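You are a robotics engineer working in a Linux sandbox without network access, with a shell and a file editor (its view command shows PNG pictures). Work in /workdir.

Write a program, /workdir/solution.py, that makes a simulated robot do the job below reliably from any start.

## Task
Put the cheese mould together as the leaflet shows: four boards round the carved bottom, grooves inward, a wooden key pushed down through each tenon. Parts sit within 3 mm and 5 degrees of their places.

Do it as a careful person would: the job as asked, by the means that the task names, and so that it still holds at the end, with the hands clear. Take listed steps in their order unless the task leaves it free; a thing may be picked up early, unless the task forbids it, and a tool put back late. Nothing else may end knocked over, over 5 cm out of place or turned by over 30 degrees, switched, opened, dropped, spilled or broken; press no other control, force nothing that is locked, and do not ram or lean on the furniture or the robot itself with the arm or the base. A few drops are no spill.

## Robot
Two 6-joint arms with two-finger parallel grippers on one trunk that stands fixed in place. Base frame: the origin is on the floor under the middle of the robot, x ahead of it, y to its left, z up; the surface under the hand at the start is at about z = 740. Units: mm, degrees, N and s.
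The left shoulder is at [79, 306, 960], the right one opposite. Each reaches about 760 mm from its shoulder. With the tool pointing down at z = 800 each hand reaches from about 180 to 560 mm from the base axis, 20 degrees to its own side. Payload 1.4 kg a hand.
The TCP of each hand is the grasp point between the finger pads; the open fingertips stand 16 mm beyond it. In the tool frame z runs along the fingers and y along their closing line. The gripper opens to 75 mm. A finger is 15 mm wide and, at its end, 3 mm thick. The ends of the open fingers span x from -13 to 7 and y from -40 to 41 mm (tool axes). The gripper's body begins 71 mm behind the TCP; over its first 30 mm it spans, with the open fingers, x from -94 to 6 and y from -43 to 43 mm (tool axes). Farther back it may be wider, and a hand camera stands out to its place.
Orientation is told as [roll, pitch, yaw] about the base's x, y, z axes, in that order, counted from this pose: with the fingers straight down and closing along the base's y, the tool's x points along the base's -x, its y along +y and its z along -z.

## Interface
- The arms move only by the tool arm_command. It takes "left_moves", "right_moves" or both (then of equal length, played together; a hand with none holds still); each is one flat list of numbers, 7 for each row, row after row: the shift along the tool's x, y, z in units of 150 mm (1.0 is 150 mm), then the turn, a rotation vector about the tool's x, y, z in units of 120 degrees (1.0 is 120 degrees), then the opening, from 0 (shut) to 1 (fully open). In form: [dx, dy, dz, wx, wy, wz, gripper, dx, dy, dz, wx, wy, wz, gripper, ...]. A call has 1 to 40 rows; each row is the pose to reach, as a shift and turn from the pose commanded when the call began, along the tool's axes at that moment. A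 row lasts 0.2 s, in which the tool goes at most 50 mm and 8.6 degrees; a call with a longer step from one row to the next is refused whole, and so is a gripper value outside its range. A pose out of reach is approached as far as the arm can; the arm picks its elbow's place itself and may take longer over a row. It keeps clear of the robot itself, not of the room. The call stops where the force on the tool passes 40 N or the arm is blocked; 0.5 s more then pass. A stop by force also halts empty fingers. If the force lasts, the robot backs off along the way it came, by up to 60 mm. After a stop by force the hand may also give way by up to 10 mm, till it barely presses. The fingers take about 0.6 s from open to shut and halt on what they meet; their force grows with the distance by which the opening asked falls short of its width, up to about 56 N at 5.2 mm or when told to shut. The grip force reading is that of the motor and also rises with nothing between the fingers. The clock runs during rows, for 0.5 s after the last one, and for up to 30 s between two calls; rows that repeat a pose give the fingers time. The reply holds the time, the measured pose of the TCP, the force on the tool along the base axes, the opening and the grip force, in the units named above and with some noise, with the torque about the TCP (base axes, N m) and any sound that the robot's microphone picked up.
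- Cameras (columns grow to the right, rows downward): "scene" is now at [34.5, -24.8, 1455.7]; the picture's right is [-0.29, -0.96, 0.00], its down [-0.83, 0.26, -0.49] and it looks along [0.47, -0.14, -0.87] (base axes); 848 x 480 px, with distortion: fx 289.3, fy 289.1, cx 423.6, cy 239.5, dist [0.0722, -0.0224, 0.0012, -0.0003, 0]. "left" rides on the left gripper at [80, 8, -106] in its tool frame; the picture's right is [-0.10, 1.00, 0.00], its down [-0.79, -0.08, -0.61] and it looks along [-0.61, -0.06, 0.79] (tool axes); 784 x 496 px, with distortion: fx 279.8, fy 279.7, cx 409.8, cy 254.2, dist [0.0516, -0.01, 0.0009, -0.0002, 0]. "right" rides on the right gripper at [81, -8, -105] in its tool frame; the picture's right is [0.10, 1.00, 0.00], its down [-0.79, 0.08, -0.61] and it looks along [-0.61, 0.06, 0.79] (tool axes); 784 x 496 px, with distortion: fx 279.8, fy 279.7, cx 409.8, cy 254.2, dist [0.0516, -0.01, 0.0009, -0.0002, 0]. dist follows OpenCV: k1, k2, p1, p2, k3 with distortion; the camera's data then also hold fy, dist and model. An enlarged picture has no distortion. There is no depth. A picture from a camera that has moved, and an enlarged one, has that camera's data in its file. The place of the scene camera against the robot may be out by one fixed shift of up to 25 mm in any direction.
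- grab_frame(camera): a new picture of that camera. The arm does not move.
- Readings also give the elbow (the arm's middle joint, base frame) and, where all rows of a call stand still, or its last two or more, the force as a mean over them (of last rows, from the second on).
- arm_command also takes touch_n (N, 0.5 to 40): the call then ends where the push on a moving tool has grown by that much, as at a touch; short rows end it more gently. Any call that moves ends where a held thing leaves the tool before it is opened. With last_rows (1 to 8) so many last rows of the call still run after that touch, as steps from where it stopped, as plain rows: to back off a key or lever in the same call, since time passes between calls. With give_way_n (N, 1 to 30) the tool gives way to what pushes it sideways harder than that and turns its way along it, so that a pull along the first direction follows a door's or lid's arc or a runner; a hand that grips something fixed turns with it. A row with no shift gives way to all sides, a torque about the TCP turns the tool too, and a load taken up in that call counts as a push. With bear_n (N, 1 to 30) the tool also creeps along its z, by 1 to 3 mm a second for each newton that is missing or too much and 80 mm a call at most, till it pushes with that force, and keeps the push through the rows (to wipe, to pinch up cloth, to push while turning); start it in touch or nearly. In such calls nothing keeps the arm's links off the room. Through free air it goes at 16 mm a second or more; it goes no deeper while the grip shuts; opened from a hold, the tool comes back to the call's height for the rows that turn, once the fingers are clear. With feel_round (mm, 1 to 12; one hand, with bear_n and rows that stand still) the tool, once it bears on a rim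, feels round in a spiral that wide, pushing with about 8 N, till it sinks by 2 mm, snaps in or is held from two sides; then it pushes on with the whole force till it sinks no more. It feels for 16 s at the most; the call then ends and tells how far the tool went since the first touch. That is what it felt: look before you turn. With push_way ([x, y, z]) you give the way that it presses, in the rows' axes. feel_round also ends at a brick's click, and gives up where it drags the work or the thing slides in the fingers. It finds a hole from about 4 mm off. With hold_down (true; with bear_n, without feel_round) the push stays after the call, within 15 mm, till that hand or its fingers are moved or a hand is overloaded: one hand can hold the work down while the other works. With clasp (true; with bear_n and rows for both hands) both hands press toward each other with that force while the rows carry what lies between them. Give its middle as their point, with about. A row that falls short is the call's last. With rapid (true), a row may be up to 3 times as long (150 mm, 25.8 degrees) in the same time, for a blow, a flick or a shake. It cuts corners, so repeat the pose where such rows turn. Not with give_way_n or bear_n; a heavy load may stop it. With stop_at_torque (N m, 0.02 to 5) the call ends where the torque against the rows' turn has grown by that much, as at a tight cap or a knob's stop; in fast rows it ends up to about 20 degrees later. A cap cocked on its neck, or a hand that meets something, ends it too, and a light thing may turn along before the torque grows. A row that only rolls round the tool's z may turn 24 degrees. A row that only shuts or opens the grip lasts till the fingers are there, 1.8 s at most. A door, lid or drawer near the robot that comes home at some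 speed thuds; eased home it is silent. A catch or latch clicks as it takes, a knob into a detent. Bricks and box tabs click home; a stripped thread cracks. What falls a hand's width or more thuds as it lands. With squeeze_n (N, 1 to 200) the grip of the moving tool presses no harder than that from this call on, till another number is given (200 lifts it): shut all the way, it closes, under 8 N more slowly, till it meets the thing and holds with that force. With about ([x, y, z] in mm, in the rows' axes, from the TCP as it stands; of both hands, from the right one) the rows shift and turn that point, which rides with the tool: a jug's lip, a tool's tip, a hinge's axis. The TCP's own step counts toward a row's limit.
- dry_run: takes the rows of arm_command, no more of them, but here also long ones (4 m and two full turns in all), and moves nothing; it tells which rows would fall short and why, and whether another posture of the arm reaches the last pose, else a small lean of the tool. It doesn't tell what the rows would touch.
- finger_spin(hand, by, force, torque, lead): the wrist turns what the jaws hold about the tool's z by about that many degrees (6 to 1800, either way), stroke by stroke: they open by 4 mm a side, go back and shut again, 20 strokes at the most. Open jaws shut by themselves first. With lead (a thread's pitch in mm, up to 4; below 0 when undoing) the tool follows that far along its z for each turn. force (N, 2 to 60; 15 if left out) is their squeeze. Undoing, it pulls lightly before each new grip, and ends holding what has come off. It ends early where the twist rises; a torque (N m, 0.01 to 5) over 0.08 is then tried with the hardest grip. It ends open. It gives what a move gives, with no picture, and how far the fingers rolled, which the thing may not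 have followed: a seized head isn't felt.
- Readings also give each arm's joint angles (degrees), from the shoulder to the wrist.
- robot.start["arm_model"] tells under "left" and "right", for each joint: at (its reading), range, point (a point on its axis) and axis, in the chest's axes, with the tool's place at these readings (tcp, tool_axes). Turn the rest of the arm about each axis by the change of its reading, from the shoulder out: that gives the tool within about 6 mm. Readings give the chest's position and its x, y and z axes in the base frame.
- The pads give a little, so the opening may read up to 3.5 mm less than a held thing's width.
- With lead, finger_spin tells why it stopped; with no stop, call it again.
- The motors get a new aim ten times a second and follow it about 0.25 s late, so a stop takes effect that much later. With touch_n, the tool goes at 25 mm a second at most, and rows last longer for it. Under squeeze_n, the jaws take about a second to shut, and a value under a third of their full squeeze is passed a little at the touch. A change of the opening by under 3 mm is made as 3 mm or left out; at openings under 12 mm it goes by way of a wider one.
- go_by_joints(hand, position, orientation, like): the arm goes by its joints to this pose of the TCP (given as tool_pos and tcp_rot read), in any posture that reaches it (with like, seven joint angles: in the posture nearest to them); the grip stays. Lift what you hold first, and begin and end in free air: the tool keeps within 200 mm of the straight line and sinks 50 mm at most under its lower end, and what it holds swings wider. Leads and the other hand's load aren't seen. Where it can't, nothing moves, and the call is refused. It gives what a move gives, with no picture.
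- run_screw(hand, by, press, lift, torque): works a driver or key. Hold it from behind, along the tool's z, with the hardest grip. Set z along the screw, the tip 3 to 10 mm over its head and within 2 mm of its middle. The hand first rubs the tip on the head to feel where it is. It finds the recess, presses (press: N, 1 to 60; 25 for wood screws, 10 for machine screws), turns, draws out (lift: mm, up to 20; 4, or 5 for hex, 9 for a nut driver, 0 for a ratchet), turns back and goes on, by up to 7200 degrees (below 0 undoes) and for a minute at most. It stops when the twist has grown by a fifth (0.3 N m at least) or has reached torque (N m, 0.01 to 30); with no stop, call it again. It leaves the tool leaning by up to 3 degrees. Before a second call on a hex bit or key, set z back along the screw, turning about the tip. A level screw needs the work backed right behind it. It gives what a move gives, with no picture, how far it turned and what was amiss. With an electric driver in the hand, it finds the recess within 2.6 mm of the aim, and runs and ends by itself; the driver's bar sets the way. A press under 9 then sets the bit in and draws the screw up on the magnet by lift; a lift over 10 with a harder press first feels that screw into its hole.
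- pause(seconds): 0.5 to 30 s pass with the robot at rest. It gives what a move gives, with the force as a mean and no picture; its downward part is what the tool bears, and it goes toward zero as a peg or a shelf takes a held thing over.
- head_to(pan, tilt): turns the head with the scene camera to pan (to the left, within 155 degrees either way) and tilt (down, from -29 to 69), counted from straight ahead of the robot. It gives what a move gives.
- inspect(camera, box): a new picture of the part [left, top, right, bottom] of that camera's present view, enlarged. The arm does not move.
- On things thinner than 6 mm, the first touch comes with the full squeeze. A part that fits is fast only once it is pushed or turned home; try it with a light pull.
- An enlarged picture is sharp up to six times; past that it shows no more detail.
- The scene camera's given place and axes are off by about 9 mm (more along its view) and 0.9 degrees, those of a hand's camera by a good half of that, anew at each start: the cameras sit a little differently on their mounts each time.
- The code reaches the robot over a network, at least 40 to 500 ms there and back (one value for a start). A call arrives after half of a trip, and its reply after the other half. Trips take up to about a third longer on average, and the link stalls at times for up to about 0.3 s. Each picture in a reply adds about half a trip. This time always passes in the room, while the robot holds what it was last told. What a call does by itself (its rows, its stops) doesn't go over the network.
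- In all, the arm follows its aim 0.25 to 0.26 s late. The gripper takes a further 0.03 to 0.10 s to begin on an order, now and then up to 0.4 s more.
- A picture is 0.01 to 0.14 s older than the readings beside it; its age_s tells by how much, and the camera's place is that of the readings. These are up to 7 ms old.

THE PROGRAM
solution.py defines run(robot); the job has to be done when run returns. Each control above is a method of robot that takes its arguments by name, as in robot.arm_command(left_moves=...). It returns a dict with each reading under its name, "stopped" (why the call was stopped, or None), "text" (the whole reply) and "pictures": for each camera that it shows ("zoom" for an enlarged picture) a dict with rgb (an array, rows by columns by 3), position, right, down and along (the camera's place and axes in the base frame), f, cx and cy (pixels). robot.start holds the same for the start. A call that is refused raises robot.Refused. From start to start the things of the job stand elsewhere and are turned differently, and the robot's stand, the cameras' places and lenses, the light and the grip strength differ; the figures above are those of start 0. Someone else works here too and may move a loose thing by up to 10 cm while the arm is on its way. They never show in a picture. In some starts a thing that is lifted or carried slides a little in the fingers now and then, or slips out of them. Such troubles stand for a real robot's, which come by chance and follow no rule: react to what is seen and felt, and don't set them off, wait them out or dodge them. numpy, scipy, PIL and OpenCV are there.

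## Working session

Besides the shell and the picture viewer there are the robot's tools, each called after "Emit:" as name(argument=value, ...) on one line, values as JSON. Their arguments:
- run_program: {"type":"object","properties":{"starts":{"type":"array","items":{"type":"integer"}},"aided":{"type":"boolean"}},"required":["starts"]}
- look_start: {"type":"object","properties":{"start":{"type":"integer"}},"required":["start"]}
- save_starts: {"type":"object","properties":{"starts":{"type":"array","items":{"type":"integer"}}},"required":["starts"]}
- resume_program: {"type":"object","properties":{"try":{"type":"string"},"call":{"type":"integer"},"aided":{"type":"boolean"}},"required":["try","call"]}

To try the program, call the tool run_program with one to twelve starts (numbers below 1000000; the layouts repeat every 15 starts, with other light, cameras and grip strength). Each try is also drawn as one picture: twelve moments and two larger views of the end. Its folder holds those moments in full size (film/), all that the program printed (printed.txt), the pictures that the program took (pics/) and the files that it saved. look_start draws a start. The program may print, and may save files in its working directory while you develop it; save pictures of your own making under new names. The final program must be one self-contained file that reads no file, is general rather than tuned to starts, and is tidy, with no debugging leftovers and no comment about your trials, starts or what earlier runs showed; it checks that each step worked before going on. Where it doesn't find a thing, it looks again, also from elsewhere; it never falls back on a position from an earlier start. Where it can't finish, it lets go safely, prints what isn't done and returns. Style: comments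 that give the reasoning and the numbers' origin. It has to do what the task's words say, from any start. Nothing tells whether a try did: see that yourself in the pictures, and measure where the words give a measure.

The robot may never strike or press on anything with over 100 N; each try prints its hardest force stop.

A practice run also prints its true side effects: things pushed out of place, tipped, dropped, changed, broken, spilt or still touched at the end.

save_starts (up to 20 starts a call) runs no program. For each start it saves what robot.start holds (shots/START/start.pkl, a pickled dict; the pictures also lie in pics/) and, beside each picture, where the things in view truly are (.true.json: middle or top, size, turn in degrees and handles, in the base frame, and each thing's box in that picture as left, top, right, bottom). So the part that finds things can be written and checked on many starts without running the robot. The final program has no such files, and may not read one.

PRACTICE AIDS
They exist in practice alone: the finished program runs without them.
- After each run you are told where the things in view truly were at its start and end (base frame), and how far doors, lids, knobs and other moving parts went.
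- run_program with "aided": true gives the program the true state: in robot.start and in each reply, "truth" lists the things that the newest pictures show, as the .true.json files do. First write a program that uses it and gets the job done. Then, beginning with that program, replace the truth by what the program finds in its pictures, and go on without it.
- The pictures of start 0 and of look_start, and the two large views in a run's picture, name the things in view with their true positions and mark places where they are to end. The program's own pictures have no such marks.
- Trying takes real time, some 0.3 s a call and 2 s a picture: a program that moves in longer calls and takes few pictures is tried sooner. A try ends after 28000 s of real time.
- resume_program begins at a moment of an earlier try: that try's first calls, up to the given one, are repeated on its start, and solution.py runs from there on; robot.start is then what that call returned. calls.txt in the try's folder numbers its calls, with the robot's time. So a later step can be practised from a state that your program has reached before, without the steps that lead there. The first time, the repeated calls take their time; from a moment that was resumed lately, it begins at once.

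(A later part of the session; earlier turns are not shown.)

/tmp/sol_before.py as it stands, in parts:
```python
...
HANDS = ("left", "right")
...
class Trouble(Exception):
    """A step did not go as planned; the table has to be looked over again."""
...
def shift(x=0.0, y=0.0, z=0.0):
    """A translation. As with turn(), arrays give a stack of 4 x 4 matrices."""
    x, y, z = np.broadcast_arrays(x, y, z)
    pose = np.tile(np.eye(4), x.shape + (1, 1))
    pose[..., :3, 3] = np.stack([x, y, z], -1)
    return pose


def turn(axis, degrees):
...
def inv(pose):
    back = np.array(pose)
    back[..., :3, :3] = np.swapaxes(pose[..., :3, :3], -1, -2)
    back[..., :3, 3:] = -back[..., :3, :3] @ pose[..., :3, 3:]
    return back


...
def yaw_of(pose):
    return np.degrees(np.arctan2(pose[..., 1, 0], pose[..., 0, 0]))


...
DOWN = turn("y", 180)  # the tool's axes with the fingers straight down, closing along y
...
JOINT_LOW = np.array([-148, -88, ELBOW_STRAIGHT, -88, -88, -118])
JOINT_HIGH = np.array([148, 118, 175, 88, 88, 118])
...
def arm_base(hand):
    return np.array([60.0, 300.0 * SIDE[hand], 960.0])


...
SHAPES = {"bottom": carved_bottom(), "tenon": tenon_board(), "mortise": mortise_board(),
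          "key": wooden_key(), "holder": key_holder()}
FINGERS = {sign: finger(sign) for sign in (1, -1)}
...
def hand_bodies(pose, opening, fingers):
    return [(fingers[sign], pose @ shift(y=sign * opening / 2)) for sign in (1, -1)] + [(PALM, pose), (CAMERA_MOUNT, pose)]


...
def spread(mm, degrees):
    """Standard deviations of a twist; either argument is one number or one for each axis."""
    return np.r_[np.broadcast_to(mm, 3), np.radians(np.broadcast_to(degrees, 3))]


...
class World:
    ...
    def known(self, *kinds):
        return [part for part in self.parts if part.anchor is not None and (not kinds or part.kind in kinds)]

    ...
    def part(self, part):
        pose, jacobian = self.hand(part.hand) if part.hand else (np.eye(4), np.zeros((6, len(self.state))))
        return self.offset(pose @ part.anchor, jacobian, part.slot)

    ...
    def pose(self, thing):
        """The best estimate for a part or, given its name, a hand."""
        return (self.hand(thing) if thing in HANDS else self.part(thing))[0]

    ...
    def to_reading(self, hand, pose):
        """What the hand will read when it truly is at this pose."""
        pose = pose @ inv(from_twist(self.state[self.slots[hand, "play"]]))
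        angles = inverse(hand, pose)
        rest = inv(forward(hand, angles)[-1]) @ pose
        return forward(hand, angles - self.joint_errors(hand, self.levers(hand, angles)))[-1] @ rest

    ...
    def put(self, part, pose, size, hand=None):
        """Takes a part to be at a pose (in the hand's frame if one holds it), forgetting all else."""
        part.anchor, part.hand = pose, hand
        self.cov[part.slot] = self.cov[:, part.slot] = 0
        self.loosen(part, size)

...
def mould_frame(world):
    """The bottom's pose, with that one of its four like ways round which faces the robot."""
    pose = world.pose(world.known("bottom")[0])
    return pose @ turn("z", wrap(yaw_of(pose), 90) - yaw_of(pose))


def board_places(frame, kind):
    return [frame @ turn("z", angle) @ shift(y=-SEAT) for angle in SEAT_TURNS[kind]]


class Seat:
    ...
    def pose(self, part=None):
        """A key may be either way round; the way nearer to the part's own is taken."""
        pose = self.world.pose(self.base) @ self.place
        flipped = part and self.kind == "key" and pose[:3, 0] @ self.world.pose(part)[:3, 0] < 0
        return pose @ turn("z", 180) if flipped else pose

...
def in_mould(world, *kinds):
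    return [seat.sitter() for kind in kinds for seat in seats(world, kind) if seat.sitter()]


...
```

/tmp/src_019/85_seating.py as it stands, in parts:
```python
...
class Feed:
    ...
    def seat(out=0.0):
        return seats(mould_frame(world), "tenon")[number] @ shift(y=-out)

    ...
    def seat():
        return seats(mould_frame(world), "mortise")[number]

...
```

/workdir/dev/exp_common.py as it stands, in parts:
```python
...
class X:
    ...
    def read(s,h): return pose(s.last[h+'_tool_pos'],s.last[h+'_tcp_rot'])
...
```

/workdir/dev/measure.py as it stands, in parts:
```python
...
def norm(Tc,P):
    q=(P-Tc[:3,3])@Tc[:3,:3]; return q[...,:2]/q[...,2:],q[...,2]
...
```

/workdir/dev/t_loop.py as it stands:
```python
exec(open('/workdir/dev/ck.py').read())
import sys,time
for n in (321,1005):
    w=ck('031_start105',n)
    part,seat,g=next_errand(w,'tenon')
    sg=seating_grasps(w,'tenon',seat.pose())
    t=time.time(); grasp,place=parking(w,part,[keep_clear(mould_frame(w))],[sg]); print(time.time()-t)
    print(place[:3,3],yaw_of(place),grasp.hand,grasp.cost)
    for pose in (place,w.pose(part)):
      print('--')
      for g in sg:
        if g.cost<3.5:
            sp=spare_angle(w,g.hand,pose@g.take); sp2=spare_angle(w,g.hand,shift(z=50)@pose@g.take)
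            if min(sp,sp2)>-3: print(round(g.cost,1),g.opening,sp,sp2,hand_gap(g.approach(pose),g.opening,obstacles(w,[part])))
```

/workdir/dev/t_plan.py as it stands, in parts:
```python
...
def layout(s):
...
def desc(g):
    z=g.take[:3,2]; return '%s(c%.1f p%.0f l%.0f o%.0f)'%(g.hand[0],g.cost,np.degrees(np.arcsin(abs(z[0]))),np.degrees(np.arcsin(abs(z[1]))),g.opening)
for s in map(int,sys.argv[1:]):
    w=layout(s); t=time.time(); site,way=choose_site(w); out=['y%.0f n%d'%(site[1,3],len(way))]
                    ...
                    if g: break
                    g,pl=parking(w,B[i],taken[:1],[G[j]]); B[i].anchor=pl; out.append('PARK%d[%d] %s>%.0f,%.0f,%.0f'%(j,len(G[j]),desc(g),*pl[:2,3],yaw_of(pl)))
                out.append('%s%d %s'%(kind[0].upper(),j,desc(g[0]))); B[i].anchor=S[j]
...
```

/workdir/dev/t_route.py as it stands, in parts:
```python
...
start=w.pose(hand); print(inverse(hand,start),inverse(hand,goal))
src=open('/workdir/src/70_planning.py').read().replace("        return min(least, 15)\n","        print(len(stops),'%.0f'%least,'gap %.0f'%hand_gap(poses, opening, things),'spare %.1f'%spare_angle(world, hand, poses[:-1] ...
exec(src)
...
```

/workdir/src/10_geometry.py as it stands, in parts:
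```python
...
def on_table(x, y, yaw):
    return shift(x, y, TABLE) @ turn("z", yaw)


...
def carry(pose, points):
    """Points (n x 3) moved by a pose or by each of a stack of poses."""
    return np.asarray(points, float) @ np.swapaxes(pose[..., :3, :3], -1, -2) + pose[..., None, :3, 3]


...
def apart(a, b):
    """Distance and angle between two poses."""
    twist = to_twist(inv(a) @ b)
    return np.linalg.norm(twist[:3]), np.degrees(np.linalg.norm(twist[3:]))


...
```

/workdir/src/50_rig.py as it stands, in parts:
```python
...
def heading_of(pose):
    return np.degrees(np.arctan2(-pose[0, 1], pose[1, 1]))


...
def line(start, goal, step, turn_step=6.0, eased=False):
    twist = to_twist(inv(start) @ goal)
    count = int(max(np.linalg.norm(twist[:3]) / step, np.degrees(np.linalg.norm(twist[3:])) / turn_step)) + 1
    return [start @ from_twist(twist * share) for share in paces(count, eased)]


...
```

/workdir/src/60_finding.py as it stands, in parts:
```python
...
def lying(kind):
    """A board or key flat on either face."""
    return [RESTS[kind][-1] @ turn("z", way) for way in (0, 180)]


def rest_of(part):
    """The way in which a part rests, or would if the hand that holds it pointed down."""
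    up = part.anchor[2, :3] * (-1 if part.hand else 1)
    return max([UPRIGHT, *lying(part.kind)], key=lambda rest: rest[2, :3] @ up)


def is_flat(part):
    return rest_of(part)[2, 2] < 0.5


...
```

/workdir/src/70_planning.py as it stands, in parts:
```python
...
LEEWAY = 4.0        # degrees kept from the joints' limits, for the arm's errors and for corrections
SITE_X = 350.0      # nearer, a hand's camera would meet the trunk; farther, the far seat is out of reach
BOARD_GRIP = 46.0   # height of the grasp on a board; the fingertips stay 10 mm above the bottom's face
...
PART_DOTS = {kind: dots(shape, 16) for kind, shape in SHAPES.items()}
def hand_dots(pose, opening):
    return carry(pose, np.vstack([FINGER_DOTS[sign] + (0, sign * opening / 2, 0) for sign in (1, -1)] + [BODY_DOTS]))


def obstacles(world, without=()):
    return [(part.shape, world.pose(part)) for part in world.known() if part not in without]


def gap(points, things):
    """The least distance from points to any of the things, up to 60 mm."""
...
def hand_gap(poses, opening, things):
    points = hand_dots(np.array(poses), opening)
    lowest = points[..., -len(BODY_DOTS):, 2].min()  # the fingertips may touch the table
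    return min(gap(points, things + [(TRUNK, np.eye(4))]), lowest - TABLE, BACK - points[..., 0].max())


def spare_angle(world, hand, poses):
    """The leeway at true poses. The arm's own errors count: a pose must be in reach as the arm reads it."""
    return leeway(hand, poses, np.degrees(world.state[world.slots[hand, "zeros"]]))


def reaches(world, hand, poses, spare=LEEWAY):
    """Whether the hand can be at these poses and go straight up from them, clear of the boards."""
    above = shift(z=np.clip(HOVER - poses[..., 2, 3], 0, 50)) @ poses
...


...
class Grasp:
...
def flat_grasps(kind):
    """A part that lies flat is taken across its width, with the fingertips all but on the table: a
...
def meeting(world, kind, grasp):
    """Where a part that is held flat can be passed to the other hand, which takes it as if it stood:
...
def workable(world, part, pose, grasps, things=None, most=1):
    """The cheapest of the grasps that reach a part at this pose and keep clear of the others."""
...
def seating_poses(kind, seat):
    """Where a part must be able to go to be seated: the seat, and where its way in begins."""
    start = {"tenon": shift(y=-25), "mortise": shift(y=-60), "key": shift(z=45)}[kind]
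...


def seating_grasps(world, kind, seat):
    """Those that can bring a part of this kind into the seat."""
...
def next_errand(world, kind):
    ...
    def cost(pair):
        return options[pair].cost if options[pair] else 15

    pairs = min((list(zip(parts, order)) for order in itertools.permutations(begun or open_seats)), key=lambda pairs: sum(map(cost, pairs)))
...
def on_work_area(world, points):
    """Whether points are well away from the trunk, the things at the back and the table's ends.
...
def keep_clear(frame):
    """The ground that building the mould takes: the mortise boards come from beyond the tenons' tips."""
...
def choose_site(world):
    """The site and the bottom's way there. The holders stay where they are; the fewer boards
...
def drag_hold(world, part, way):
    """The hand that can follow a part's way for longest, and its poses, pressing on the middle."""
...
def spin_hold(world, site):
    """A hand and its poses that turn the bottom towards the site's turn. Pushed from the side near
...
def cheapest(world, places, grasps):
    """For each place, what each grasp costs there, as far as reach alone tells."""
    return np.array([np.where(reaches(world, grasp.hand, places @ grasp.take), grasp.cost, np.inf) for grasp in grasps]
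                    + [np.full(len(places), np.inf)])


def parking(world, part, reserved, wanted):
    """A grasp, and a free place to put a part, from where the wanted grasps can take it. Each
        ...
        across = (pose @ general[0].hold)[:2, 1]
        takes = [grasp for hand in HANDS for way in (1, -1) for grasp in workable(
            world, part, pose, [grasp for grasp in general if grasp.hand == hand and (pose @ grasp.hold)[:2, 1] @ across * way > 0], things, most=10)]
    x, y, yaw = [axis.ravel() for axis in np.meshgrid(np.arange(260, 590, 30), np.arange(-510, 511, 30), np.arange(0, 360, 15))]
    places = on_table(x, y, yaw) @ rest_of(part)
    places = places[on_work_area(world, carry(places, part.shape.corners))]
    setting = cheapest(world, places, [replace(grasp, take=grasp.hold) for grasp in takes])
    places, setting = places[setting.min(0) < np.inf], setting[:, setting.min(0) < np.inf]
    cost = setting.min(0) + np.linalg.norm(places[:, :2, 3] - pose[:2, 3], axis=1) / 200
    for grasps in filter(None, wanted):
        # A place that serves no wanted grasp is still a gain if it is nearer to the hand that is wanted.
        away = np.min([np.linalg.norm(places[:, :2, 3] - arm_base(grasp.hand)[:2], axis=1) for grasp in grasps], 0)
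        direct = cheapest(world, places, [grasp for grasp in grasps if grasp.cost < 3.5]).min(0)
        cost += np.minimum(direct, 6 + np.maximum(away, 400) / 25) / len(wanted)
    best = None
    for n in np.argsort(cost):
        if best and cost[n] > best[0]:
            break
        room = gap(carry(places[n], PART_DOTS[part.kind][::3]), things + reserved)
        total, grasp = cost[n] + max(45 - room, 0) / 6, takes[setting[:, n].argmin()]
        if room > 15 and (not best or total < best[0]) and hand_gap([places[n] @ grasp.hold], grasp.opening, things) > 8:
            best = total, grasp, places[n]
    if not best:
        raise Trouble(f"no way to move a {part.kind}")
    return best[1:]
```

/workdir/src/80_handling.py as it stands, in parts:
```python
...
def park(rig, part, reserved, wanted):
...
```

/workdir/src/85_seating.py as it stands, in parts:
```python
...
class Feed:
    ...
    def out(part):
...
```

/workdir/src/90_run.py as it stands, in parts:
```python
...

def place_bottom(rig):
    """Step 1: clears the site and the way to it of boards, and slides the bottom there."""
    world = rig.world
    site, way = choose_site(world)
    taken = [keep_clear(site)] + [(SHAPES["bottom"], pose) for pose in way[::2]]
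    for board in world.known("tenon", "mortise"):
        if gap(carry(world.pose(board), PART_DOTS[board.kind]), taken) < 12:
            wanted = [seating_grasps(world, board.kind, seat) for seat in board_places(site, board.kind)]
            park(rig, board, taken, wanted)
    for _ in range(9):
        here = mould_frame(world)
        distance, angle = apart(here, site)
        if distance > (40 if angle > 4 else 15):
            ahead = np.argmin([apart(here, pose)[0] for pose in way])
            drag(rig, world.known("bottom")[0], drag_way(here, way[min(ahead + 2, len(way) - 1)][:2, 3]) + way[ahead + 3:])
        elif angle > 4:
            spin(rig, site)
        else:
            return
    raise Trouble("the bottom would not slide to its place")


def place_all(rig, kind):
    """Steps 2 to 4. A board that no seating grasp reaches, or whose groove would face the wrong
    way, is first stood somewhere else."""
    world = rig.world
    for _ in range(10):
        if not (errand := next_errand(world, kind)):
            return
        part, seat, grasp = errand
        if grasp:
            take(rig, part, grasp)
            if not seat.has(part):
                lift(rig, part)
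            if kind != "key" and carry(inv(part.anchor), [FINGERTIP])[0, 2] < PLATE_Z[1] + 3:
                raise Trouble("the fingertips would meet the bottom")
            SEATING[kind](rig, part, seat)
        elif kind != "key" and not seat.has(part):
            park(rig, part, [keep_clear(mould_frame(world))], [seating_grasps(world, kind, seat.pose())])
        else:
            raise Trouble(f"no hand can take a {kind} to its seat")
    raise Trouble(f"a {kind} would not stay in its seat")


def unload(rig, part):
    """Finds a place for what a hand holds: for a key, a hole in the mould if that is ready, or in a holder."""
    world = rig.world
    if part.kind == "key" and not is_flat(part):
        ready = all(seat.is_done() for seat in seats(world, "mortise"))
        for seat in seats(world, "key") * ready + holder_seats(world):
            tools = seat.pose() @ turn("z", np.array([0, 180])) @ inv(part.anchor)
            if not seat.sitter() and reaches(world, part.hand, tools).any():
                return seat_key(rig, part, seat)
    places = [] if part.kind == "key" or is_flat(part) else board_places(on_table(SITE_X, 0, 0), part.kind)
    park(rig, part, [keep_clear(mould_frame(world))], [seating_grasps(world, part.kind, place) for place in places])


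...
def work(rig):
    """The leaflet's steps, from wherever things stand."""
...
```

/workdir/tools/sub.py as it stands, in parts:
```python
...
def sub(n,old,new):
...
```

```bash
cd /workdir; cat tools/sub.py; cat > /tmp/e1.py <<'E'
exec(open('/workdir/tools/sub.py').read())
sub(70,'''        return options[pair].cost if options[pair] else 15
''','''        return options[pair].cost if options[pair] else 13 + apart(world.pose(pair[0]), pair[1].pose())[0] / 100
''')
sub(70,'''    """For each place, what each grasp costs there, as far as reach alone tells."""
    return np.array([np.where(reaches(world, grasp.hand, places @ grasp.take), grasp.cost, np.inf) for grasp in grasps]
                    + [np.full(len(places), np.inf)])
''','''    """For each place, what each grasp costs there, as far as reach alone tells. More leeway is
    asked for, since a part is not set down exactly at its place."""
    costs = [np.where(reaches(world, grasp.hand, places @ grasp.take, LEEWAY + 2), grasp.cost, np.inf) for grasp in grasps]
    return np.array(costs + [np.full(len(places), np.inf)])


def wanted_at(world, kind, site):
    """For each of a board's seats that is still empty, the grasps that would bring it there."""
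    return [seating_grasps(world, kind, place) for place in board_places(site, kind)
            if all(apart(place, world.pose(board))[0] > 10 for board in world.known(kind))]
''')
sub(70,'''        if room > 15 and (not best or total < best[0]) and hand_gap([places[n] @ grasp.hold], grasp.opening, things) > 8:
            best = total, grasp, places[n]
''','''        if room > 15 and (not best or total < best[0]) and (part.hand or max(apart(pose, places[n])) > 20):
            if hand_gap([places[n] @ grasp.hold], grasp.opening, things) > 8:
                best = total, grasp, places[n]
''')
sub(90,'''def place_bottom(rig):
    """Step 1: clears the site and the way to it of boards, and slides the bottom there."""
    world = rig.world
    site, way = choose_site(world)
    taken = [keep_clear(site)] + [(SHAPES["bottom"], pose) for pose in way[::2]]
    for board in world.known("tenon", "mortise"):
        if gap(carry(world.pose(board), PART_DOTS[board.kind]), taken) < 12:
            wanted = [seating_grasps(world, board.kind, seat) for seat in board_places(site, board.kind)]
            park(rig, board, taken, wanted)
''','''def clear(rig, ground, site, but=None):
    """Moves the loose boards off this ground; tells whether there were any."""
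    world = rig.world
    boards = [board for board in world.known("tenon", "mortise") if board not in [but, *in_mould(world, board.kind)]
              and gap(carry(world.pose(board), PART_DOTS[board.kind]), ground) < 12]
    for board in boards:
        park(rig, board, [keep_clear(site), *ground], wanted_at(world, board.kind, site))
    return bool(boards)


def place_bottom(rig):
    """Step 1: clears the site and the way to it of boards, and slides the bottom there."""
    world = rig.world
    site, way = choose_site(world)
    clear(rig, [keep_clear(site)] + [(SHAPES["bottom"], pose) for pose in way[::2]], site)
''')
sub(90,'''        part, seat, grasp = errand
        if grasp:
''','''        part, seat, grasp = errand
        way_in = [(part.shape, pose) for pose in line(*seating_poses(kind, seat.pose()), 15)]
        if kind != "key" and clear(rig, way_in, mould_frame(world), but=part):
            continue
        if grasp:
''')
sub(90,'''            park(rig, part, [keep_clear(mould_frame(world))], [seating_grasps(world, kind, seat.pose())])
''','''            # It is taken again at once, so it may stand close by the mould, where both hands reach.
            park(rig, part, [], [seating_grasps(world, kind, seat.pose())])
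''')
sub(90,'''    places = [] if part.kind == "key" or is_flat(part) else board_places(on_table(SITE_X, 0, 0), part.kind)
    park(rig, part, [keep_clear(mould_frame(world))], [seating_grasps(world, part.kind, place) for place in places])
''','''    site = mould_frame(world) if in_mould(world, "tenon") else on_table(SITE_X, 0, 0)
    wanted = [] if part.kind == "key" or is_flat(part) else wanted_at(world, part.kind, site)
    park(rig, part, [keep_clear(mould_frame(world))], wanted)
''')
E
python3 /tmp/e1.py; sed -n 1,40p dev/t_fit.py; grep -n "def apart" -A6 src/10_geometry.py
```

```text
import glob
def sub(n,old,new):
    f=glob.glob(f'/workdir/src/{n}_*.py')[0]; s=open(f).read()
    assert s.count(old)==1,(s.count(old),old[:80])
    open(f,'w').write(s.replace(old,new))
exec(open('/workdir/dev/lib.py').read()); exec(open('/workdir/dev/draw.py').read())
import pickle,glob,sys,time
KIND={'carved mould bottom':'bottom','tenon board':'tenon','mortise board':'mortise','wooden key':'key'}
def true_parts(truth):
    out=[];keys=[]
    for e in truth:
        k=KIND.get(e['name'])
        if k=='key': keys.append(e['centre'])
        elif k: out.append((k,on_table(*e['centre'][:2],e['yaw'])))
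    for y in sorted({k[1] for k in keys}):
        x=min(k[0] for k in keys)+30; out.append(('holder',on_table(x,y,0)))
        for d in(-30,30): out.append(('key',on_table(x+d,y,90)@shift(z=2)))
    return out
def logs(): return [f for f in sorted(glob.glob('/workdir/runs/00[89]_start*/log.pkl'),key=lambda f:int(f.split('start')[1][:2]))]
def feed(w,entry):
    tag,cam,data,read,width=entry
    for h in HANDS: w.note_reading(h,read[h])
    w.width=dict(width); p=Picture(cam,data)
    if cam=='scene': w.head=p.given
    return p
if __name__=='__main__':
  stats={c:[] for c in range(6)}
  for f in logs()[:int(sys.argv[1])]:
    st,truth,log=pickle.load(open(f,'rb')); w=World(st); T=true_parts(truth); s=f.split('start')[1][:2]
    for k,pose in T:
        part=next(p for p in w.parts if p.kind==k and p.anchor is None); part.true=pose
        w.put(part,pose,sliding(0.5,0.5) if k!='key' else spread(.7,2))
    line_=[]
    for n,e in enumerate(log):
        p=feed(w,e); t=time.time()
        o=absorb(w,p,parts=[] if e[0]=='fingers' else None,fingers=e[0]=='fingers')
        line_.append('%s%.0f'%(e[0][0],100*o.found.mean()))
        overlay(w,p,o,f'/tmp/o_{s}_{n:02d}.png')
        eye=w.camera(p.camera)[0]; g=np.stack(np.meshgrid(np.arange(5,p.size[0],9),np.arange(5,p.size[1],9)),-1).reshape(-1,2).astype(float)
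        B=w.bodies(p.camera); c=[trace(B,eye,p.rays(eye,g+d))[3] for d in((0,0),(3,3),(-3,3),(3,-3),(-3,-3))]; ok=np.all(np.array(c)==c[0],0)
        ti=tint(p.sample(g[None])[0])-w.table_tint[p.camera]
        for k in range(6): stats[k].append(ti[ok&(c[0]==k)])
    print(s,' '.join(line_),'t %.2f'%(time.time()-t),'scene',(w.state[w.slots['scene']]*[1,1,1,57,57,57]).round(1),'mount',w.state[w.slots['left','mount']][:3].round(1),w.state[w.slots['right','mount']][:3].round(1))
  for k in range(6):
    a=np.vstack(stats[k]); print(k,len(a),*[np.percentile(a[:,i],[2,16,50,84,98]).round(2) for i in range(3)])
75:def apart(a, b):
76-    """Distance and angle between two poses."""
77-    twist = to_twist(inv(a) @ b)
78-    return np.linalg.norm(twist[:3]), np.degrees(np.linalg.norm(twist[3:]))
79-
80-
81-def yaw_of(pose):
```

```bash
cd /workdir; cat > dev/t_sim.py <<'E'
"""planning-only simulation: handling is replaced by teleporting; random slips and moves"""
import sys; __name__='x'
exec(open('/workdir/dev/t_plan.py').read().split("for s in map")[0])
class R: pass
def free(w,part,pose):
    pts=carry(pose,PART_DOTS[part.kind]); return gap(pts,obstacles(w,[part]))>4 and pts[:,0].min()>200 and pts[:,0].max()<690
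def take(rig,part,grasp):
    w=rig.world; rig.out.append('take %s%s'%(part.kind[0],desc(grasp))); rig.n+=1
    if rig.n>40: raise RuntimeError('loop')
    rig.last=w.pose(part)
    w.read[grasp.hand]=w.to_reading(grasp.hand,w.pose(part)@grasp.hold); w.put(part,inv(grasp.hold),spread(.1,.1),grasp.hand)
def lift(rig,part): pass
def slip(rig,part,goal):
    w=rig.world
    if part.kind=='key' or rig.rng.random()>PSLIP: return
    for _ in range(30):
        s=rig.rng.random(); xy=rig.last[:2,3]*(1-s)+goal[:2,3]*s+rig.rng.normal(0,30,2)
        flat=rig.rng.random()<.35
        pose=on_table(*xy,rig.rng.uniform(0,360))@(lying(part.kind)[rig.rng.integers(2)] if flat else np.eye(4))
        if free(w,part,pose):
            w.put(part,pose,spread(.1,.1)); rig.out.append('SLIP%s %.0f,%.0f'%('flat'*flat,*xy)); raise Trouble('slip')
def set_down(rig,part,place):
    slip(rig,part,place)
    rig.world.put(part,shift(*rig.rng.normal(0,1.2,2))@place,spread(.1,.1)); rig.out.append('>%.0f,%.0f,%.0f'%(*place[:2,3],yaw_of(place)))
def _seat(rig,part,seat):
    slip(rig,part,seat.pose())
    rig.world.put(part,seat.pose(),spread(.1,.1)); part.snug=True; rig.out.append('SEATED')
SEATING=dict.fromkeys(SEATING,_seat)
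def drag(rig,part,way):
    h,poses=drag_hold(rig.world,part,[rig.world.pose(part),*way]); rig.out.append('drag %s'%part.kind[0]); rig.n+=1
    part.anchor=way[len(poses)-2]
    if part.kind=='bottom': part.anchor=shift(*rig.rng.normal(0,4,2))@part.anchor
def spin(rig,site):
    b=rig.world.known('bottom')[0]; spin_hold(rig.world,site); b.anchor=on_table(*(site[:2,3]+rig.rng.normal(0,6,2)),rig.rng.normal(0,1.5))
def hand_over(rig,part,pose,grasp):
    w=rig.world; rig.out.append('over'); rig.last=pose
    w.read[grasp.hand]=w.to_reading(grasp.hand,pose@grasp.hold); w.put(part,inv(grasp.hold),spread(.1,.1),grasp.hand)
def find_groove(rig,b): pass
PSLIP=0.15
for seed in range(int(sys.argv[1]),int(sys.argv[2])):
    rig=R(); w=rig.world=layout(seed%15); rig.rng=rng=np.random.default_rng(seed); rig.out=[]; rig.n=0; rig.calibrated=set(HANDS); t=time.time()
    for h in HANDS: w.state[w.slots[h,'zeros']]=np.radians(rng.normal(0,1.1,6))
    b=w.known('bottom','tenon','mortise')[rng.integers(5)]
    for _ in range(30):
        pose=shift(*rng.uniform(-70,70,2))@w.pose(b)@turn('z',rng.normal(0,15))
        if free(w,b,pose): b.anchor=pose; break
    res='FAIL'; tr=0
    for _ in range(8):
        try:
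            work(rig); res='ok'; break
        except Trouble as e:
            if str(e)!='slip': rig.out.append('TROUBLE '+str(e)); tr+=1
            if tr>1: break
        except RuntimeError: res='LOOP'; break
    print(seed,res,'takes',rig.n,'troubles',tr,'t%.0f'%(time.time()-t),'y%.0f'%mould_frame(w)[1,3],'; '.join(rig.out) if res!='ok' or tr or rig.n>21 or len(sys.argv)>3 else '',flush=True)
E
ls shots | tr '\n' ' '; (python3 dev/t_sim.py 0 30 > /tmp/sim_a.txt 2>&1 &) ; timeout 560 python3 dev/t_sim.py 30 60 > /tmp/sim_b.txt 2>&1; cat /tmp/sim_a.txt /tmp/sim_b.txt | cut -c1-900
```

```text
0 1 10 11 12 13 14 2 3 4 5 6 7 8 9 0 ok takes 15 troubles 0 t3 y-44 
1 ok takes 20 troubles 0 t5 y1 
2 ok takes 10 troubles 0 t2 y2 
3 ok takes 13 troubles 0 t3 y3 
4 ok takes 10 troubles 0 t2 y-11 
5 ok takes 15 troubles 0 t5 y-4 
6 ok takes 14 troubles 0 t4 y12 
7 ok takes 10 troubles 0 t2 y4 
8 ok takes 13 troubles 0 t2 y-10 
9 ok takes 11 troubles 0 t2 y-6 
10 ok takes 13 troubles 0 t2 y3 
11 ok takes 11 troubles 0 t2 y47 
12 ok takes 12 troubles 0 t4 y-3 
13 ok takes 16 troubles 0 t5 y57 
14 ok takes 13 troubles 0 t6 y10 
15 ok takes 9 troubles 0 t1 y-44 
16 ok takes 12 troubles 0 t3 y-1 
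17 ok takes 10 troubles 0 t2 y-5 
18 ok takes 11 troubles 0 t2 y-0 
19 ok takes 10 troubles 0 t2 y1 
20 ok takes 13 troubles 0 t4 y-0 
21 ok takes 12 troubles 0 t5 y-5 
22 ok takes 12 troubles 0 t3 y-8 
23 ok takes 11 troubles 0 t2 y-4 
24 ok takes 11 troubles 0 t2 y-27 
25 ok takes 16 troubles 0 t3 y0 
26 ok takes 11 troubles 0 t2 y47 
27 ok takes 16 troubles 0 t5 y3 
28 ok takes 13 troubles 0 t4 y50 
29 ok takes 12 troubles 0 t4 y27 
30 ok takes 10 troubles 0 t1 y-46 
31 ok takes 13 troubles 0 t2 y1 
32 ok takes 11 troubles 0 t2 y-2 
33 ok takes 11 troubles 0 t2 y-8 
34 ok takes 10 troubles 0 t2 y-3 
35 ok takes 20 troubles 0 t7 y-2 
36 ok takes 13 troubles 0 t5 y-3 
37 ok takes 11 troubles 0 t2 y14 
38 ok takes 17 troubles 0 t4 y-6 
39 ok takes 11 troubles 0 t2 y-42 
40 ok takes 11 troubles 0 t2 y-1 
41 ok takes 11 troubles 0 t2 y43 
42 ok takes 13 troubles 0 t4 y7 
43 ok takes 18 troubles 0 t5 y36 
44 ok takes 14 troubles 0 t6 y4 
45 ok takes 12 troubles 0 t1 y-41 
46 ok takes 16 troubles 0 t5 y-15 
47 ok takes 10 troubles 0 t2 y4 
48 ok takes 11 troubles 0 t2 y-1 
49 ok takes 13 troubles 0 t3 y-6 
50 ok takes 15 troubles 0 t5 y-4 
51 ok takes 11 troubles 0 t3 y9 
52 ok takes 14 troubles 0 t4 y10 
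53 ok takes 11 troubles 0 t3 y-3 
54 ok takes 17 troubles 0 t3 y-27 
55 ok takes 16 troubles 0 t3 y0 
56 ok takes 11 troubles 0 t2 y47 
57 ok takes 14 troubles 0 t4 y4 
58 ok takes 10 troubles 0 t2 y52 
59 ok takes 17 troubles 0 t7 y6 
```

```bash
cd /workdir; export OMP_NUM_THREADS=1 OPENBLAS_NUM_THREADS=1; sed -i 's/^PSLIP=0.15/PSLIP=0.22/' dev/t_sim.py; (timeout 570 python3 dev/t_sim.py 100 300 > /tmp/sim_a.txt 2>&1 &) ; timeout 570 python3 dev/t_sim.py 300 500 > /tmp/sim_b.txt 2>&1; cat /tmp/sim_a.txt /tmp/sim_b.txt | wc -l;  cat /tmp/sim_a.txt /tmp/sim_b.txt | grep -E "FAIL|LOOP|TROUBLE|Error" | cut -c1-1200; cat /tmp/sim_a.txt /tmp/sim_b.txt | awk '{print $4}' | sort -n | uniq -c | tr '\n' ';'
```

```text
385
182 FAIL takes 6 troubles 2 t3 y3 take ml(c0.0 p0 l0 o38); >320,210,165; drag b; take tr(c2.6 p0 l14 o57); SLIP 282,80; take tl(c0.7 p0 l0 o38); >380,330,120; take tl(c0.2 p0 l0 o38); SEATED; take tr(c5.6 p0 l21 o66); SLIPflat 594,-36; TROUBLE no way to slide a tenon; TROUBLE no way to slide a tenon
243 ok takes 21 troubles 1 t6 y-6 take ml(c1.9 p12 l0 o38); >350,210,180; drag b; take tr(c0.2 p0 l0 o38); SEATED; take tr(c2.6 p0 l14 o57); SEATED; take ml(c0.9 p0 l0 o38); SLIPflat 313,229; take ml(c0.0 p0 l90 o75); >336,212,-150; take ml(c0.0 p0 l90 o75); >350,208,180; take ml(c0.0 p0 l90 o75); >336,212,-150; take ml(c0.0 p0 l90 o75); >350,208,180; take ml(c0.0 p0 l90 o75); >336,212,-150; TROUBLE a fallen mortise could not be stood up; take ml(c0.0 p0 l90 o75); >320,208,180; take ml(c0.0 p0 l90 o75); >336,212,-150; take ml(c0.0 p0 l90 o75); >350,208,180; take ml(c0.0 p0 l90 o75); SLIP 328,155; take mr(c1.5 p0 l7 o48); SEATED; take mr(c1.0 p12 l0 o38); >320,-180,180; take ml(c3.3 p0 l14 o57); SEATED; take kr(c0.0 p0 l0 o30); SEATED; take kl(c0.0 p0 l0 o30); SEATED;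 take kr(c1.0 p0 l4 o30); SEATED; take kl(c2.0 p0 l8 o30); SEATED
268 FAIL takes 15 troubles 0 t4 y46 take tl(c0.2 p0 l0 o38); SLIPflat 306,160; take tl(c0.0 p0 l90 o75); over; SLIPflat 333,-73; take tl(c0.0 p0 l90 o75); over; SLIP 339,-64; take tr(c0.2 p0 l0 o38); >350,-270,75; drag b; take tl(c0.2 p0 l0 o38); SEATED; take tr(c1.2 p12 l0 o38); SEATED; take ml(c0.9 p0 l0 o38); SLIPflat 306,402; take ml(c0.0 p0 l90 o75); over; >320,-180,165; take mr(c3.3 p0 l14 o57); SLIP 492,-80; take mr(c0.9 p0 l0 o38); SLIP 432,-68; take ml(c4.5 p12 l7 o48); SEATED; take mr(c1.0 p0 l0 o38); >350,-180,-45; take mr(c0.9 p0 l0 o38); SLIP 339,-197; take mr(c0.0 p0 l0 o38); SLIPflat 351,-254
271 FAIL takes 16 troubles 0 t6 y0 take tl(c0.2 p0 l0 o38); SLIPflat 389,222; take tl(c3.0 p36 l54 o75); SLIPflat 393,241; take tl(c0.0 p0 l90 o75); over; >350,90,-120; take tl(c0.2 p0 l0 o38); SLIP 363,198; take tl(c0.2 p0 l0 o38); >350,300,75; drag b; take tl(c0.2 p0 l0 o38); SEATED; take tr(c0.2 p0 l0 o38); SLIP 441,-265; take tr(c0.2 p0 l0 o38); SLIPflat 397,-256; take tr(c3.8 p0 l90 o75); over; SLIP 389,224; take tl(c0.2 p0 l0 o38); >380,210,75; take tl(c0.2 p0 l0 o38); SLIPflat 408,117; drag t; take tl(c0.0 p0 l90 o75); over; >500,-90,90; take tr(c0.2 p0 l0 o38); SEATED; take ml(c1.6 p12 l7 o48); SLIPflat 580,213
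      1 6;      7 9;     34 10;     60 11;     63 12;     60 13;     57 14;     28 15;     25 16;     19 17;     15 18;      3 19;      4 20;      3 21;      3 22;      3 23;
```

```bash
cd /workdir; cat > /tmp/e1.py <<'E'
exec(open('/workdir/tools/sub.py').read())
s=open('/workdir/src/70_planning.py').read()
i=s.index("    cost = setting.min(0) + np.linalg.norm(places[:, :2, 3]")
s=s[:i]+'''    cost = setting.min(0) + np.linalg.norm(places[:, :2, 3] - pose[:2, 3], axis=1) / 200
    in_reach = np.zeros(len(places), bool)
    for grasps in filter(None, wanted):
        # A place that serves no wanted grasp is still a gain if it is nearer to the hand that is wanted.
        away = np.min([np.linalg.norm(places[:, :2, 3] - arm_base(grasp.hand)[:2], axis=1) for grasp in grasps], 0)
        direct = cheapest(world, places, [grasp for grasp in grasps if grasp.cost < 3.5]).min(0)
        cost += np.minimum(direct, 6 + np.maximum(away, 400) / 25) / len(wanted)
        in_reach |= direct < np.inf
    best = np.inf, None, None
    for n in np.argsort(cost):
        if cost[n] > best[0]:
            break
        place, grasp = places[n], takes[setting[:, n].argmin()]
        room = gap(carry(place, PART_DOTS[part.kind][::3]), things + reserved)
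        total = cost[n] + max(45 - room, 0) / 6
        if (room > 15 and total < best[0] and (part.hand or max(apart(pose, place)) > 20)
                and hand_gap([place @ grasp.hold], grasp.opening, things) > 8
                and (not in_reach[n] or any(workable(world, part, place, grasps, things) for grasps in wanted))):
            best = total, grasp, place
    if best[0] == np.inf:
        raise Trouble(f"no way to move a {part.kind}")
    return best[1:]
'''
open('/workdir/src/70_planning.py','w').write(s)
E
python3 /tmp/e1.py; python3 dev/t_sim.py 243 244 v; python3 dev/t_loop.py; cat dev/t_out.py
```

```text
243 ok takes 21 troubles 1 t6 y-6 take ml(c1.9 p12 l0 o38); >350,210,180; drag b; take tr(c0.2 p0 l0 o38); SEATED; take tr(c2.6 p0 l14 o57); SEATED; take ml(c0.9 p0 l0 o38); SLIPflat 313,229; take ml(c0.0 p0 l90 o75); >350,208,180; take ml(c0.0 p0 l90 o75); >350,238,180; take ml(c0.0 p0 l90 o75); >350,208,180; take ml(c0.0 p0 l90 o75); >320,208,180; take ml(c0.0 p0 l90 o75); >350,208,180; TROUBLE a fallen mortise could not be stood up; take ml(c0.0 p0 l90 o75); >320,208,180; take ml(c0.0 p0 l90 o75); >350,208,180; take ml(c0.0 p0 l90 o75); >380,208,180; take ml(c0.0 p0 l90 o75); SLIP 357,155; take mr(c2.5 p12 l7 o48); SEATED; take mr(c1.0 p12 l0 o38); >320,-180,180; take ml(c3.3 p0 l14 o57); SEATED; take kr(c0.0 p0 l0 o30); SEATED; take kl(c0.0 p0 l0 o30); SEATED; take kr(c1.0 p0 l4 o30); SEATED; take kl(c2.0 p0 l8 o30); SEATED
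0.5662081241607666
[350. 300. 740.] -30.00000000000003 left 0.16666666666666666
--
--
0.5772676467895508
[350. 300. 740.] -30.00000000000003 left 0.16666666666666666
--
--
exec(open('/workdir/dev/ck.py').read())
import time
for run in('029_start100','029_start105'):
    w=ck(run); p=[q for q in w.known('tenon') if is_flat(q)][0]; t=time.time()
    print(w.pose(p)[:3,3],workable(w,p,w.pose(p),flat_grasps('tenon')))
    way=way_out(w,p); print(top_middle(p,w.pose(p)),top_middle(p,way[-1]),time.time()-t)
    h,poses=drag_hold(w,p,[w.pose(p),*way]); print(h,len(poses),len(way),poses[0][:3,2],[ (g.hand,g.cost) for g in workable(w,p,way[-1],flat_grasps('tenon'),most=3)])
```

```bash
cd /workdir; cat > /tmp/dbg.py <<'E'
import sys; sys.argv=['x','243','244']
src=open('/workdir/dev/t_sim.py').read().replace("PSLIP=0.22","""PSLIP=0.22
_su=stand_up
def stand_up(rig,part):
    w=rig.world
    for g in flat_grasps(part.kind):
        m=meeting(w,part.kind,g)
        x,y,yaw,tilt=[axis.ravel() for axis in np.meshgrid((380, 420), (-60, 0, 60), np.arange(0, 360, 10), (35, 45, 55, -35, -45, -55))]
        print(g.hand,g.cost,g.hold[:3,2].round(2),g.hold[:3,3].round(),'up',(w.pose(part)@g.hold)[2,2].round(2), m is not None, [gap(hand_dots(hold,40),hand_bodies(g.hold,g.opening,FINGERS)).round() for hold in turn("z", np.array([0, 180])) @ shift(-44,0,BOARD_GRIP) @ DOWN])
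    sys.exit()
""")
exec(src)
E
python3 /tmp/dbg.py; grep -n "def lying" -B2 -A22 src/*.py
```

```text
left 0.0 [ 0. -1. -0.] [46.  8. 32.] up -1.0 True [np.float64(9.0), np.float64(0.0)]
left 1.0 [ 0.21 -0.98 -0.  ] [42.  9. 32.] up -0.98 False [np.float64(7.0), np.float64(0.0)]
left 2.0 [ 0.41 -0.91 -0.  ] [39. 10. 32.] up -0.91 False [np.float64(1.0), np.float64(0.0)]
left 3.0 [ 0.59 -0.81 -0.  ] [35. 10. 32.] up -0.81 False [np.float64(0.0), np.float64(0.0)]
left 1.0 [-0.21 -0.98 -0.  ] [48.  6. 32.] up -0.98 True [np.float64(9.0), np.float64(0.0)]
left 0.0 [-0. -1. -0.] [-46.   8.  32.] up -1.0 False [np.float64(0.0), np.float64(9.0)]
left 1.0 [-0.21 -0.98 -0.  ] [-42.   9.  32.] up -0.98 False [np.float64(0.0), np.float64(7.0)]
left 2.0 [-0.41 -0.91 -0.  ] [-39.  10.  32.] up -0.91 False [np.float64(0.0), np.float64(1.0)]
left 3.0 [-0.59 -0.81 -0.  ] [-35.  10.  32.] up -0.81 False [np.float64(0.0), np.float64(0.0)]
left 1.0 [ 0.21 -0.98 -0.  ] [-48.   6.  32.] up -0.98 False [np.float64(0.0), np.float64(9.0)]
left 0.0 [-0.  1. -0.] [-46.  -8.  32.] up 1.0 True [np.float64(0.0), np.float64(9.0)]
left 1.0 [-0.21  0.98 -0.  ] [-42.  -9.  32.] up 0.98 False [np.float64(0.0), np.float64(7.0)]
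left 2.0 [-0.41  0.91 -0.  ] [-39. -10.  32.] up 0.91 False [np.float64(0.0), np.float64(1.0)]
left 3.0 [-0.59  0.81 -0.  ] [-35. -10.  32.] up 0.81 False [np.float64(0.0), np.float64(0.0)]
left 1.0 [ 0.21  0.98 -0.  ] [-48.  -6.  32.] up 0.98 True [np.float64(0.0), np.float64(9.0)]
left 0.0 [ 0.  1. -0.] [46. -8. 32.] up 1.0 False [np.float64(9.0), np.float64(0.0)]
left 1.0 [ 0.21  0.98 -0.  ] [42. -9. 32.] up 0.98 False [np.float64(7.0), np.float64(0.0)]
left 2.0 [ 0.41  0.91 -0.  ] [ 39. -10.  32.] up 0.91 False [np.float64(1.0), np.float64(0.0)]
left 3.0 [ 0.59  0.81 -0.  ] [ 35. -10.  32.] up 0.81 False [np.float64(0.0), np.float64(0.0)]
left 1.0 [-0.21  0.98 -0.  ] [48. -6. 32.] up 0.98 False [np.float64(9.0), np.float64(0.0)]
right 0.0 [ 0. -1. -0.] [46.  8. 32.] up -1.0 False [np.float64(9.0), np.float64(0.0)]
right 1.0 [ 0.21 -0.98 -0.  ] [42.  9. 32.] up -0.98 False [np.float64(7.0), np.float64(0.0)]
right 2.0 [ 0.41 -0.91 -0.  ] [39. 10. 32.] up -0.91 False [np.float64(1.0), np.float64(0.0)]
right 3.0 [ 0.59 -0.81 -0.  ] [35. 10. 32.] up -0.81 False [np.float64(0.0), np.float64(0.0)]
right 1.0 [-0.21 -0.98 -0.  ] [48.  6. 32.] up -0.98 False [np.float64(9.0), np.float64(0.0)]
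right 0.0 [-0. -1. -0.] [-46.   8.  32.] up -1.0 True [np.float64(0.0), np.float64(9.0)]
right 1.0 [-0.21 -0.98 -0.  ] [-42.   9.  32.] up -0.98 False [np.float64(0.0), np.float64(7.0)]
right 2.0 [-0.41 -0.91 -0.  ] [-39.  10.  32.] up -0.91 False [np.float64(0.0), np.float64(1.0)]
right 3.0 [-0.59 -0.81 -0.  ] [-35.  10.  32.] up -0.81 False [np.float64(0.0), np.float64(0.0)]
right 1.0 [ 0.21 -0.98 -0.  ] [-48.   6.  32.] up -0.98 True [np.float64(0.0), np.float64(9.0)]
right 0.0 [-0.  1. -0.] [-46.  -8.  32.] up 1.0 False [np.float64(0.0), np.float64(9.0)]
right 1.0 [-0.21  0.98 -0.  ] [-42.  -9.  32.] up 0.98 False [np.float64(0.0), np.float64(7.0)]
right 2.0 [-0.41  0.91 -0.  ] [-39. -10.  32.] up 0.91 False [np.float64(0.0), np.float64(1.0)]
right 3.0 [-0.59  0.81 -0.  ] [-35. -10.  32.] up 0.81 False [np.float64(0.0), np.float64(0.0)]
right 1.0 [ 0.21  0.98 -0.  ] [-48.  -6.  32.] up 0.98 False [np.float64(0.0), np.float64(9.0)]
right 0.0 [ 0.  1. -0.] [46. -8. 32.] up 1.0 True [np.float64(9.0), np.float64(0.0)]
right 1.0 [ 0.21  0.98 -0.  ] [42. -9. 32.] up 0.98 False [np.float64(7.0), np.float64(0.0)]
right 2.0 [ 0.41  0.91 -0.  ] [ 39. -10.  32.] up 0.91 False [np.float64(1.0), np.float64(0.0)]
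right 3.0 [ 0.59  0.81 -0.  ] [ 35. -10.  32.] up 0.81 False [np.float64(0.0), np.float64(0.0)]
right 1.0 [-0.21  0.98 -0.  ] [48. -6. 32.] up 0.98 True [np.float64(9.0), np.float64(0.0)]
src/60_finding.py-12-
src/60_finding.py-13-
src/60_finding.py:14:def lying(kind):
src/60_finding.py-15-    """A board or key flat on either face."""
src/60_finding.py-16-    return [RESTS[kind][-1] @ turn("z", way) for way in (0, 180)]
src/60_finding.py-17-
src/60_finding.py-18-
src/60_finding.py-19-def rest_of(part):
src/60_finding.py-20-    """The way in which a part rests, or would if the hand that holds it pointed down."""
src/60_finding.py-21-    up = part.anchor[2, :3] * (-1 if part.hand else 1)
src/60_finding.py-22-    return max([UPRIGHT, *lying(part.kind)], key=lambda rest: rest[2, :3] @ up)
src/60_finding.py-23-
src/60_finding.py-24-
src/60_finding.py-25-def is_flat(part):
src/60_finding.py-26-    return rest_of(part)[2, 2] < 0.5
src/60_finding.py-27-
src/60_finding.py-28-
src/60_finding.py-29-def likeness(world, picture, colour):
src/60_finding.py-30-    """For each pixel, the chance that it has this colour. What other wood hides, or a part already
src/60_finding.py-31-    found, may be anything."""
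src/60_finding.py-32-    tints = tint(cv2.GaussianBlur(picture.rgb, (0, 0), 0.8)) - table_tint(world, picture)
src/60_finding.py-33-    odds = np.array([np.exp(-0.5 * np.minimum(unlikeness(tints, np.array(n)), 40)) for n in range(ANY)])
src/60_finding.py-34-    chance = (odds[colour] + 0.35 * (odds[PINE:GREY].sum(0) - odds[colour])) / (odds.sum(0) + 1e-3)
src/60_finding.py-35-    eye = world.camera(picture.camera)[0]
src/60_finding.py-36-    hidden = np.zeros(chance.shape, np.uint8)
```

```bash
cd /workdir; cat > /tmp/dbg.py <<'E'
import sys; sys.argv=['x','243','244']
src=open('/workdir/dev/t_sim.py').read().replace("PSLIP=0.22","""PSLIP=0.22
_su=stand_up
def stand_up(rig,part):
    w=rig.world
    grasps = [grasp for grasp in flat_grasps(part.kind) if meeting(w, part.kind, grasp)]
    print(np.degrees(w.state[w.slots['left','zeros']]),JOINT_LOW,JOINT_HIGH,[(p.kind,w.pose(p)[:2,3].round()) for p in w.known()])
    for yaw in range(0,360,15):
        pl=on_table(380,330,yaw)@rest_of(part)
        print(yaw,[(round(heading_of(pl@g.hold)),round(float(spare_angle(w,'left',pl@g.hold))),round(float(spare_angle(w,'left',shift(z=50)@pl@g.hold))),meeting(w,part.kind,g) is not None) for g in flat_grasps(part.kind) if g.hand=='left' and g.cost==0 and (pl@g.hold)[2,2]<0])
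    sys.exit()
""")
exec(src)
E
python3 /tmp/dbg.py
```

```text
[-0.76460251  0.03542387  0.88958395 -1.34006017  0.92327333  1.56551924] [-148.          -88.           13.76078511  -88.          -88.
 -118.        ] [148 118 175  88  88 118] [('bottom', array([351.,  -6.])), ('tenon', array([418.,  -6.])), ('tenon', array([284.,  -7.])), ('mortise', array([321., 198.])), ('mortise', array([ 535., -441.])), ('holder', array([ 532., -495.])), ('holder', array([532.,  95.])), ('key', array([ 502., -495.])), ('key', array([ 562., -495.])), ('key', array([502.,  95.])), ('key', array([562.,  95.]))]
0 [(0, 47, 38, True), (180, -56, -56, False)]
15 [(15, 47, 38, True), (-165, -47, -47, False)]
30 [(30, 48, 39, True), (-150, -27, -27, False)]
45 [(45, 49, 40, True), (-135, -8, -8, False)]
60 [(60, 51, 42, True), (-120, 9, 9, False)]
75 [(75, 54, 44, True), (-105, 25, 25, False)]
90 [(90, 47, 47, True), (-90, 40, 40, False)]
105 [(105, 33, 33, True), (-75, 54, 46, False)]
120 [(120, 18, 18, True), (-60, 53, 44, False)]
135 [(135, 1, 1, True), (-45, 51, 42, False)]
150 [(150, -16, -16, True), (-30, 49, 40, False)]
165 [(165, -36, -36, True), (-15, 47, 39, False)]
180 [(180, -56, -56, True), (0, 47, 38, False)]
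195 [(-165, -47, -47, True), (15, 47, 38, False)]
210 [(-150, -27, -27, True), (30, 48, 39, False)]
225 [(-135, -8, -8, True), (45, 49, 40, False)]
240 [(-120, 9, 9, True), (60, 51, 42, False)]
255 [(-105, 25, 25, True), (75, 54, 44, False)]
270 [(-90, 40, 40, True), (90, 47, 47, False)]
285 [(-75, 54, 46, True), (105, 33, 33, False)]
300 [(-60, 53, 44, True), (120, 18, 18, False)]
315 [(-45, 51, 42, True), (135, 1, 1, False)]
330 [(-30, 49, 40, True), (150, -16, -16, False)]
345 [(-15, 47, 39, True), (165, -36, -36, False)]
```

```bash
cd /workdir; cat > /tmp/dbg.py <<'E'
import sys; sys.argv=['x','243','244']
src=open('/workdir/dev/t_sim.py').read().replace("PSLIP=0.22","""PSLIP=0.22
_su=stand_up
def stand_up(rig,part):
    w=rig.world
    grasps = [grasp for grasp in flat_grasps(part.kind) if meeting(w, part.kind, grasp)]
    g,pl=parking(w,part,[keep_clear(mould_frame(w))],[grasps])
    print(w.pose(part).round(2),pl.round(2),round(heading_of(pl@g.hold)),workable(w,part,pl,grasps),cheapest(w,pl[None],grasps).T)
    pl=on_table(380,330,90)@rest_of(part)
    print(workable(w,part,pl,grasps),cheapest(w,pl[None],grasps).T,cheapest(w,pl[None],[g]).T, on_work_area(w,carry(pl,part.shape.corners)))
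    sys.exit()
""")
exec(src)
E
python3 /tmp/dbg.py
```

```text
[[-9.6000e-01  0.0000e+00 -2.7000e-01  3.2137e+02]
 [-2.7000e-01 -0.0000e+00  9.6000e-01  1.9849e+02]
 [ 0.0000e+00  1.0000e+00  0.0000e+00  7.4900e+02]
 [ 0.0000e+00  0.0000e+00  0.0000e+00  1.0000e+00]] [[ -1.  -0.   0. 350.]
 [  0.  -0.   1. 208.]
 [  0.   1.   0. 749.]
 [  0.   0.   0.   1.]] 0 [] [[inf inf inf inf inf inf inf inf inf]]
[Grasp(hand='left', hold=array([[-1.00000000e+00,  0.00000000e+00,  1.22464680e-16,
         4.55000000e+01],
       [-1.22464680e-16,  6.12323400e-17, -1.00000000e+00,
         8.10000000e+00],
       [-7.49879891e-33, -1.00000000e+00, -6.12323400e-17,
         3.20000000e+01],
       [ 0.00000000e+00,  0.00000000e+00,  0.00000000e+00,
         1.00000000e+00]]), take=array([[-1.00000000e+00,  0.00000000e+00,  1.22464680e-16,
         4.55000000e+01],
       [-1.22464680e-16,  6.12323400e-17, -1.00000000e+00,
         8.10000000e+00],
       [-7.49879891e-33, -1.00000000e+00, -6.12323400e-17,
         3.20000000e+01],
       [ 0.00000000e+00,  0.00000000e+00,  0.00000000e+00,
         1.00000000e+00]]), opening=75.0, cost=0.0)] [[ 0.  1. inf inf inf inf inf inf inf]] [[ 0. inf]] False
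```

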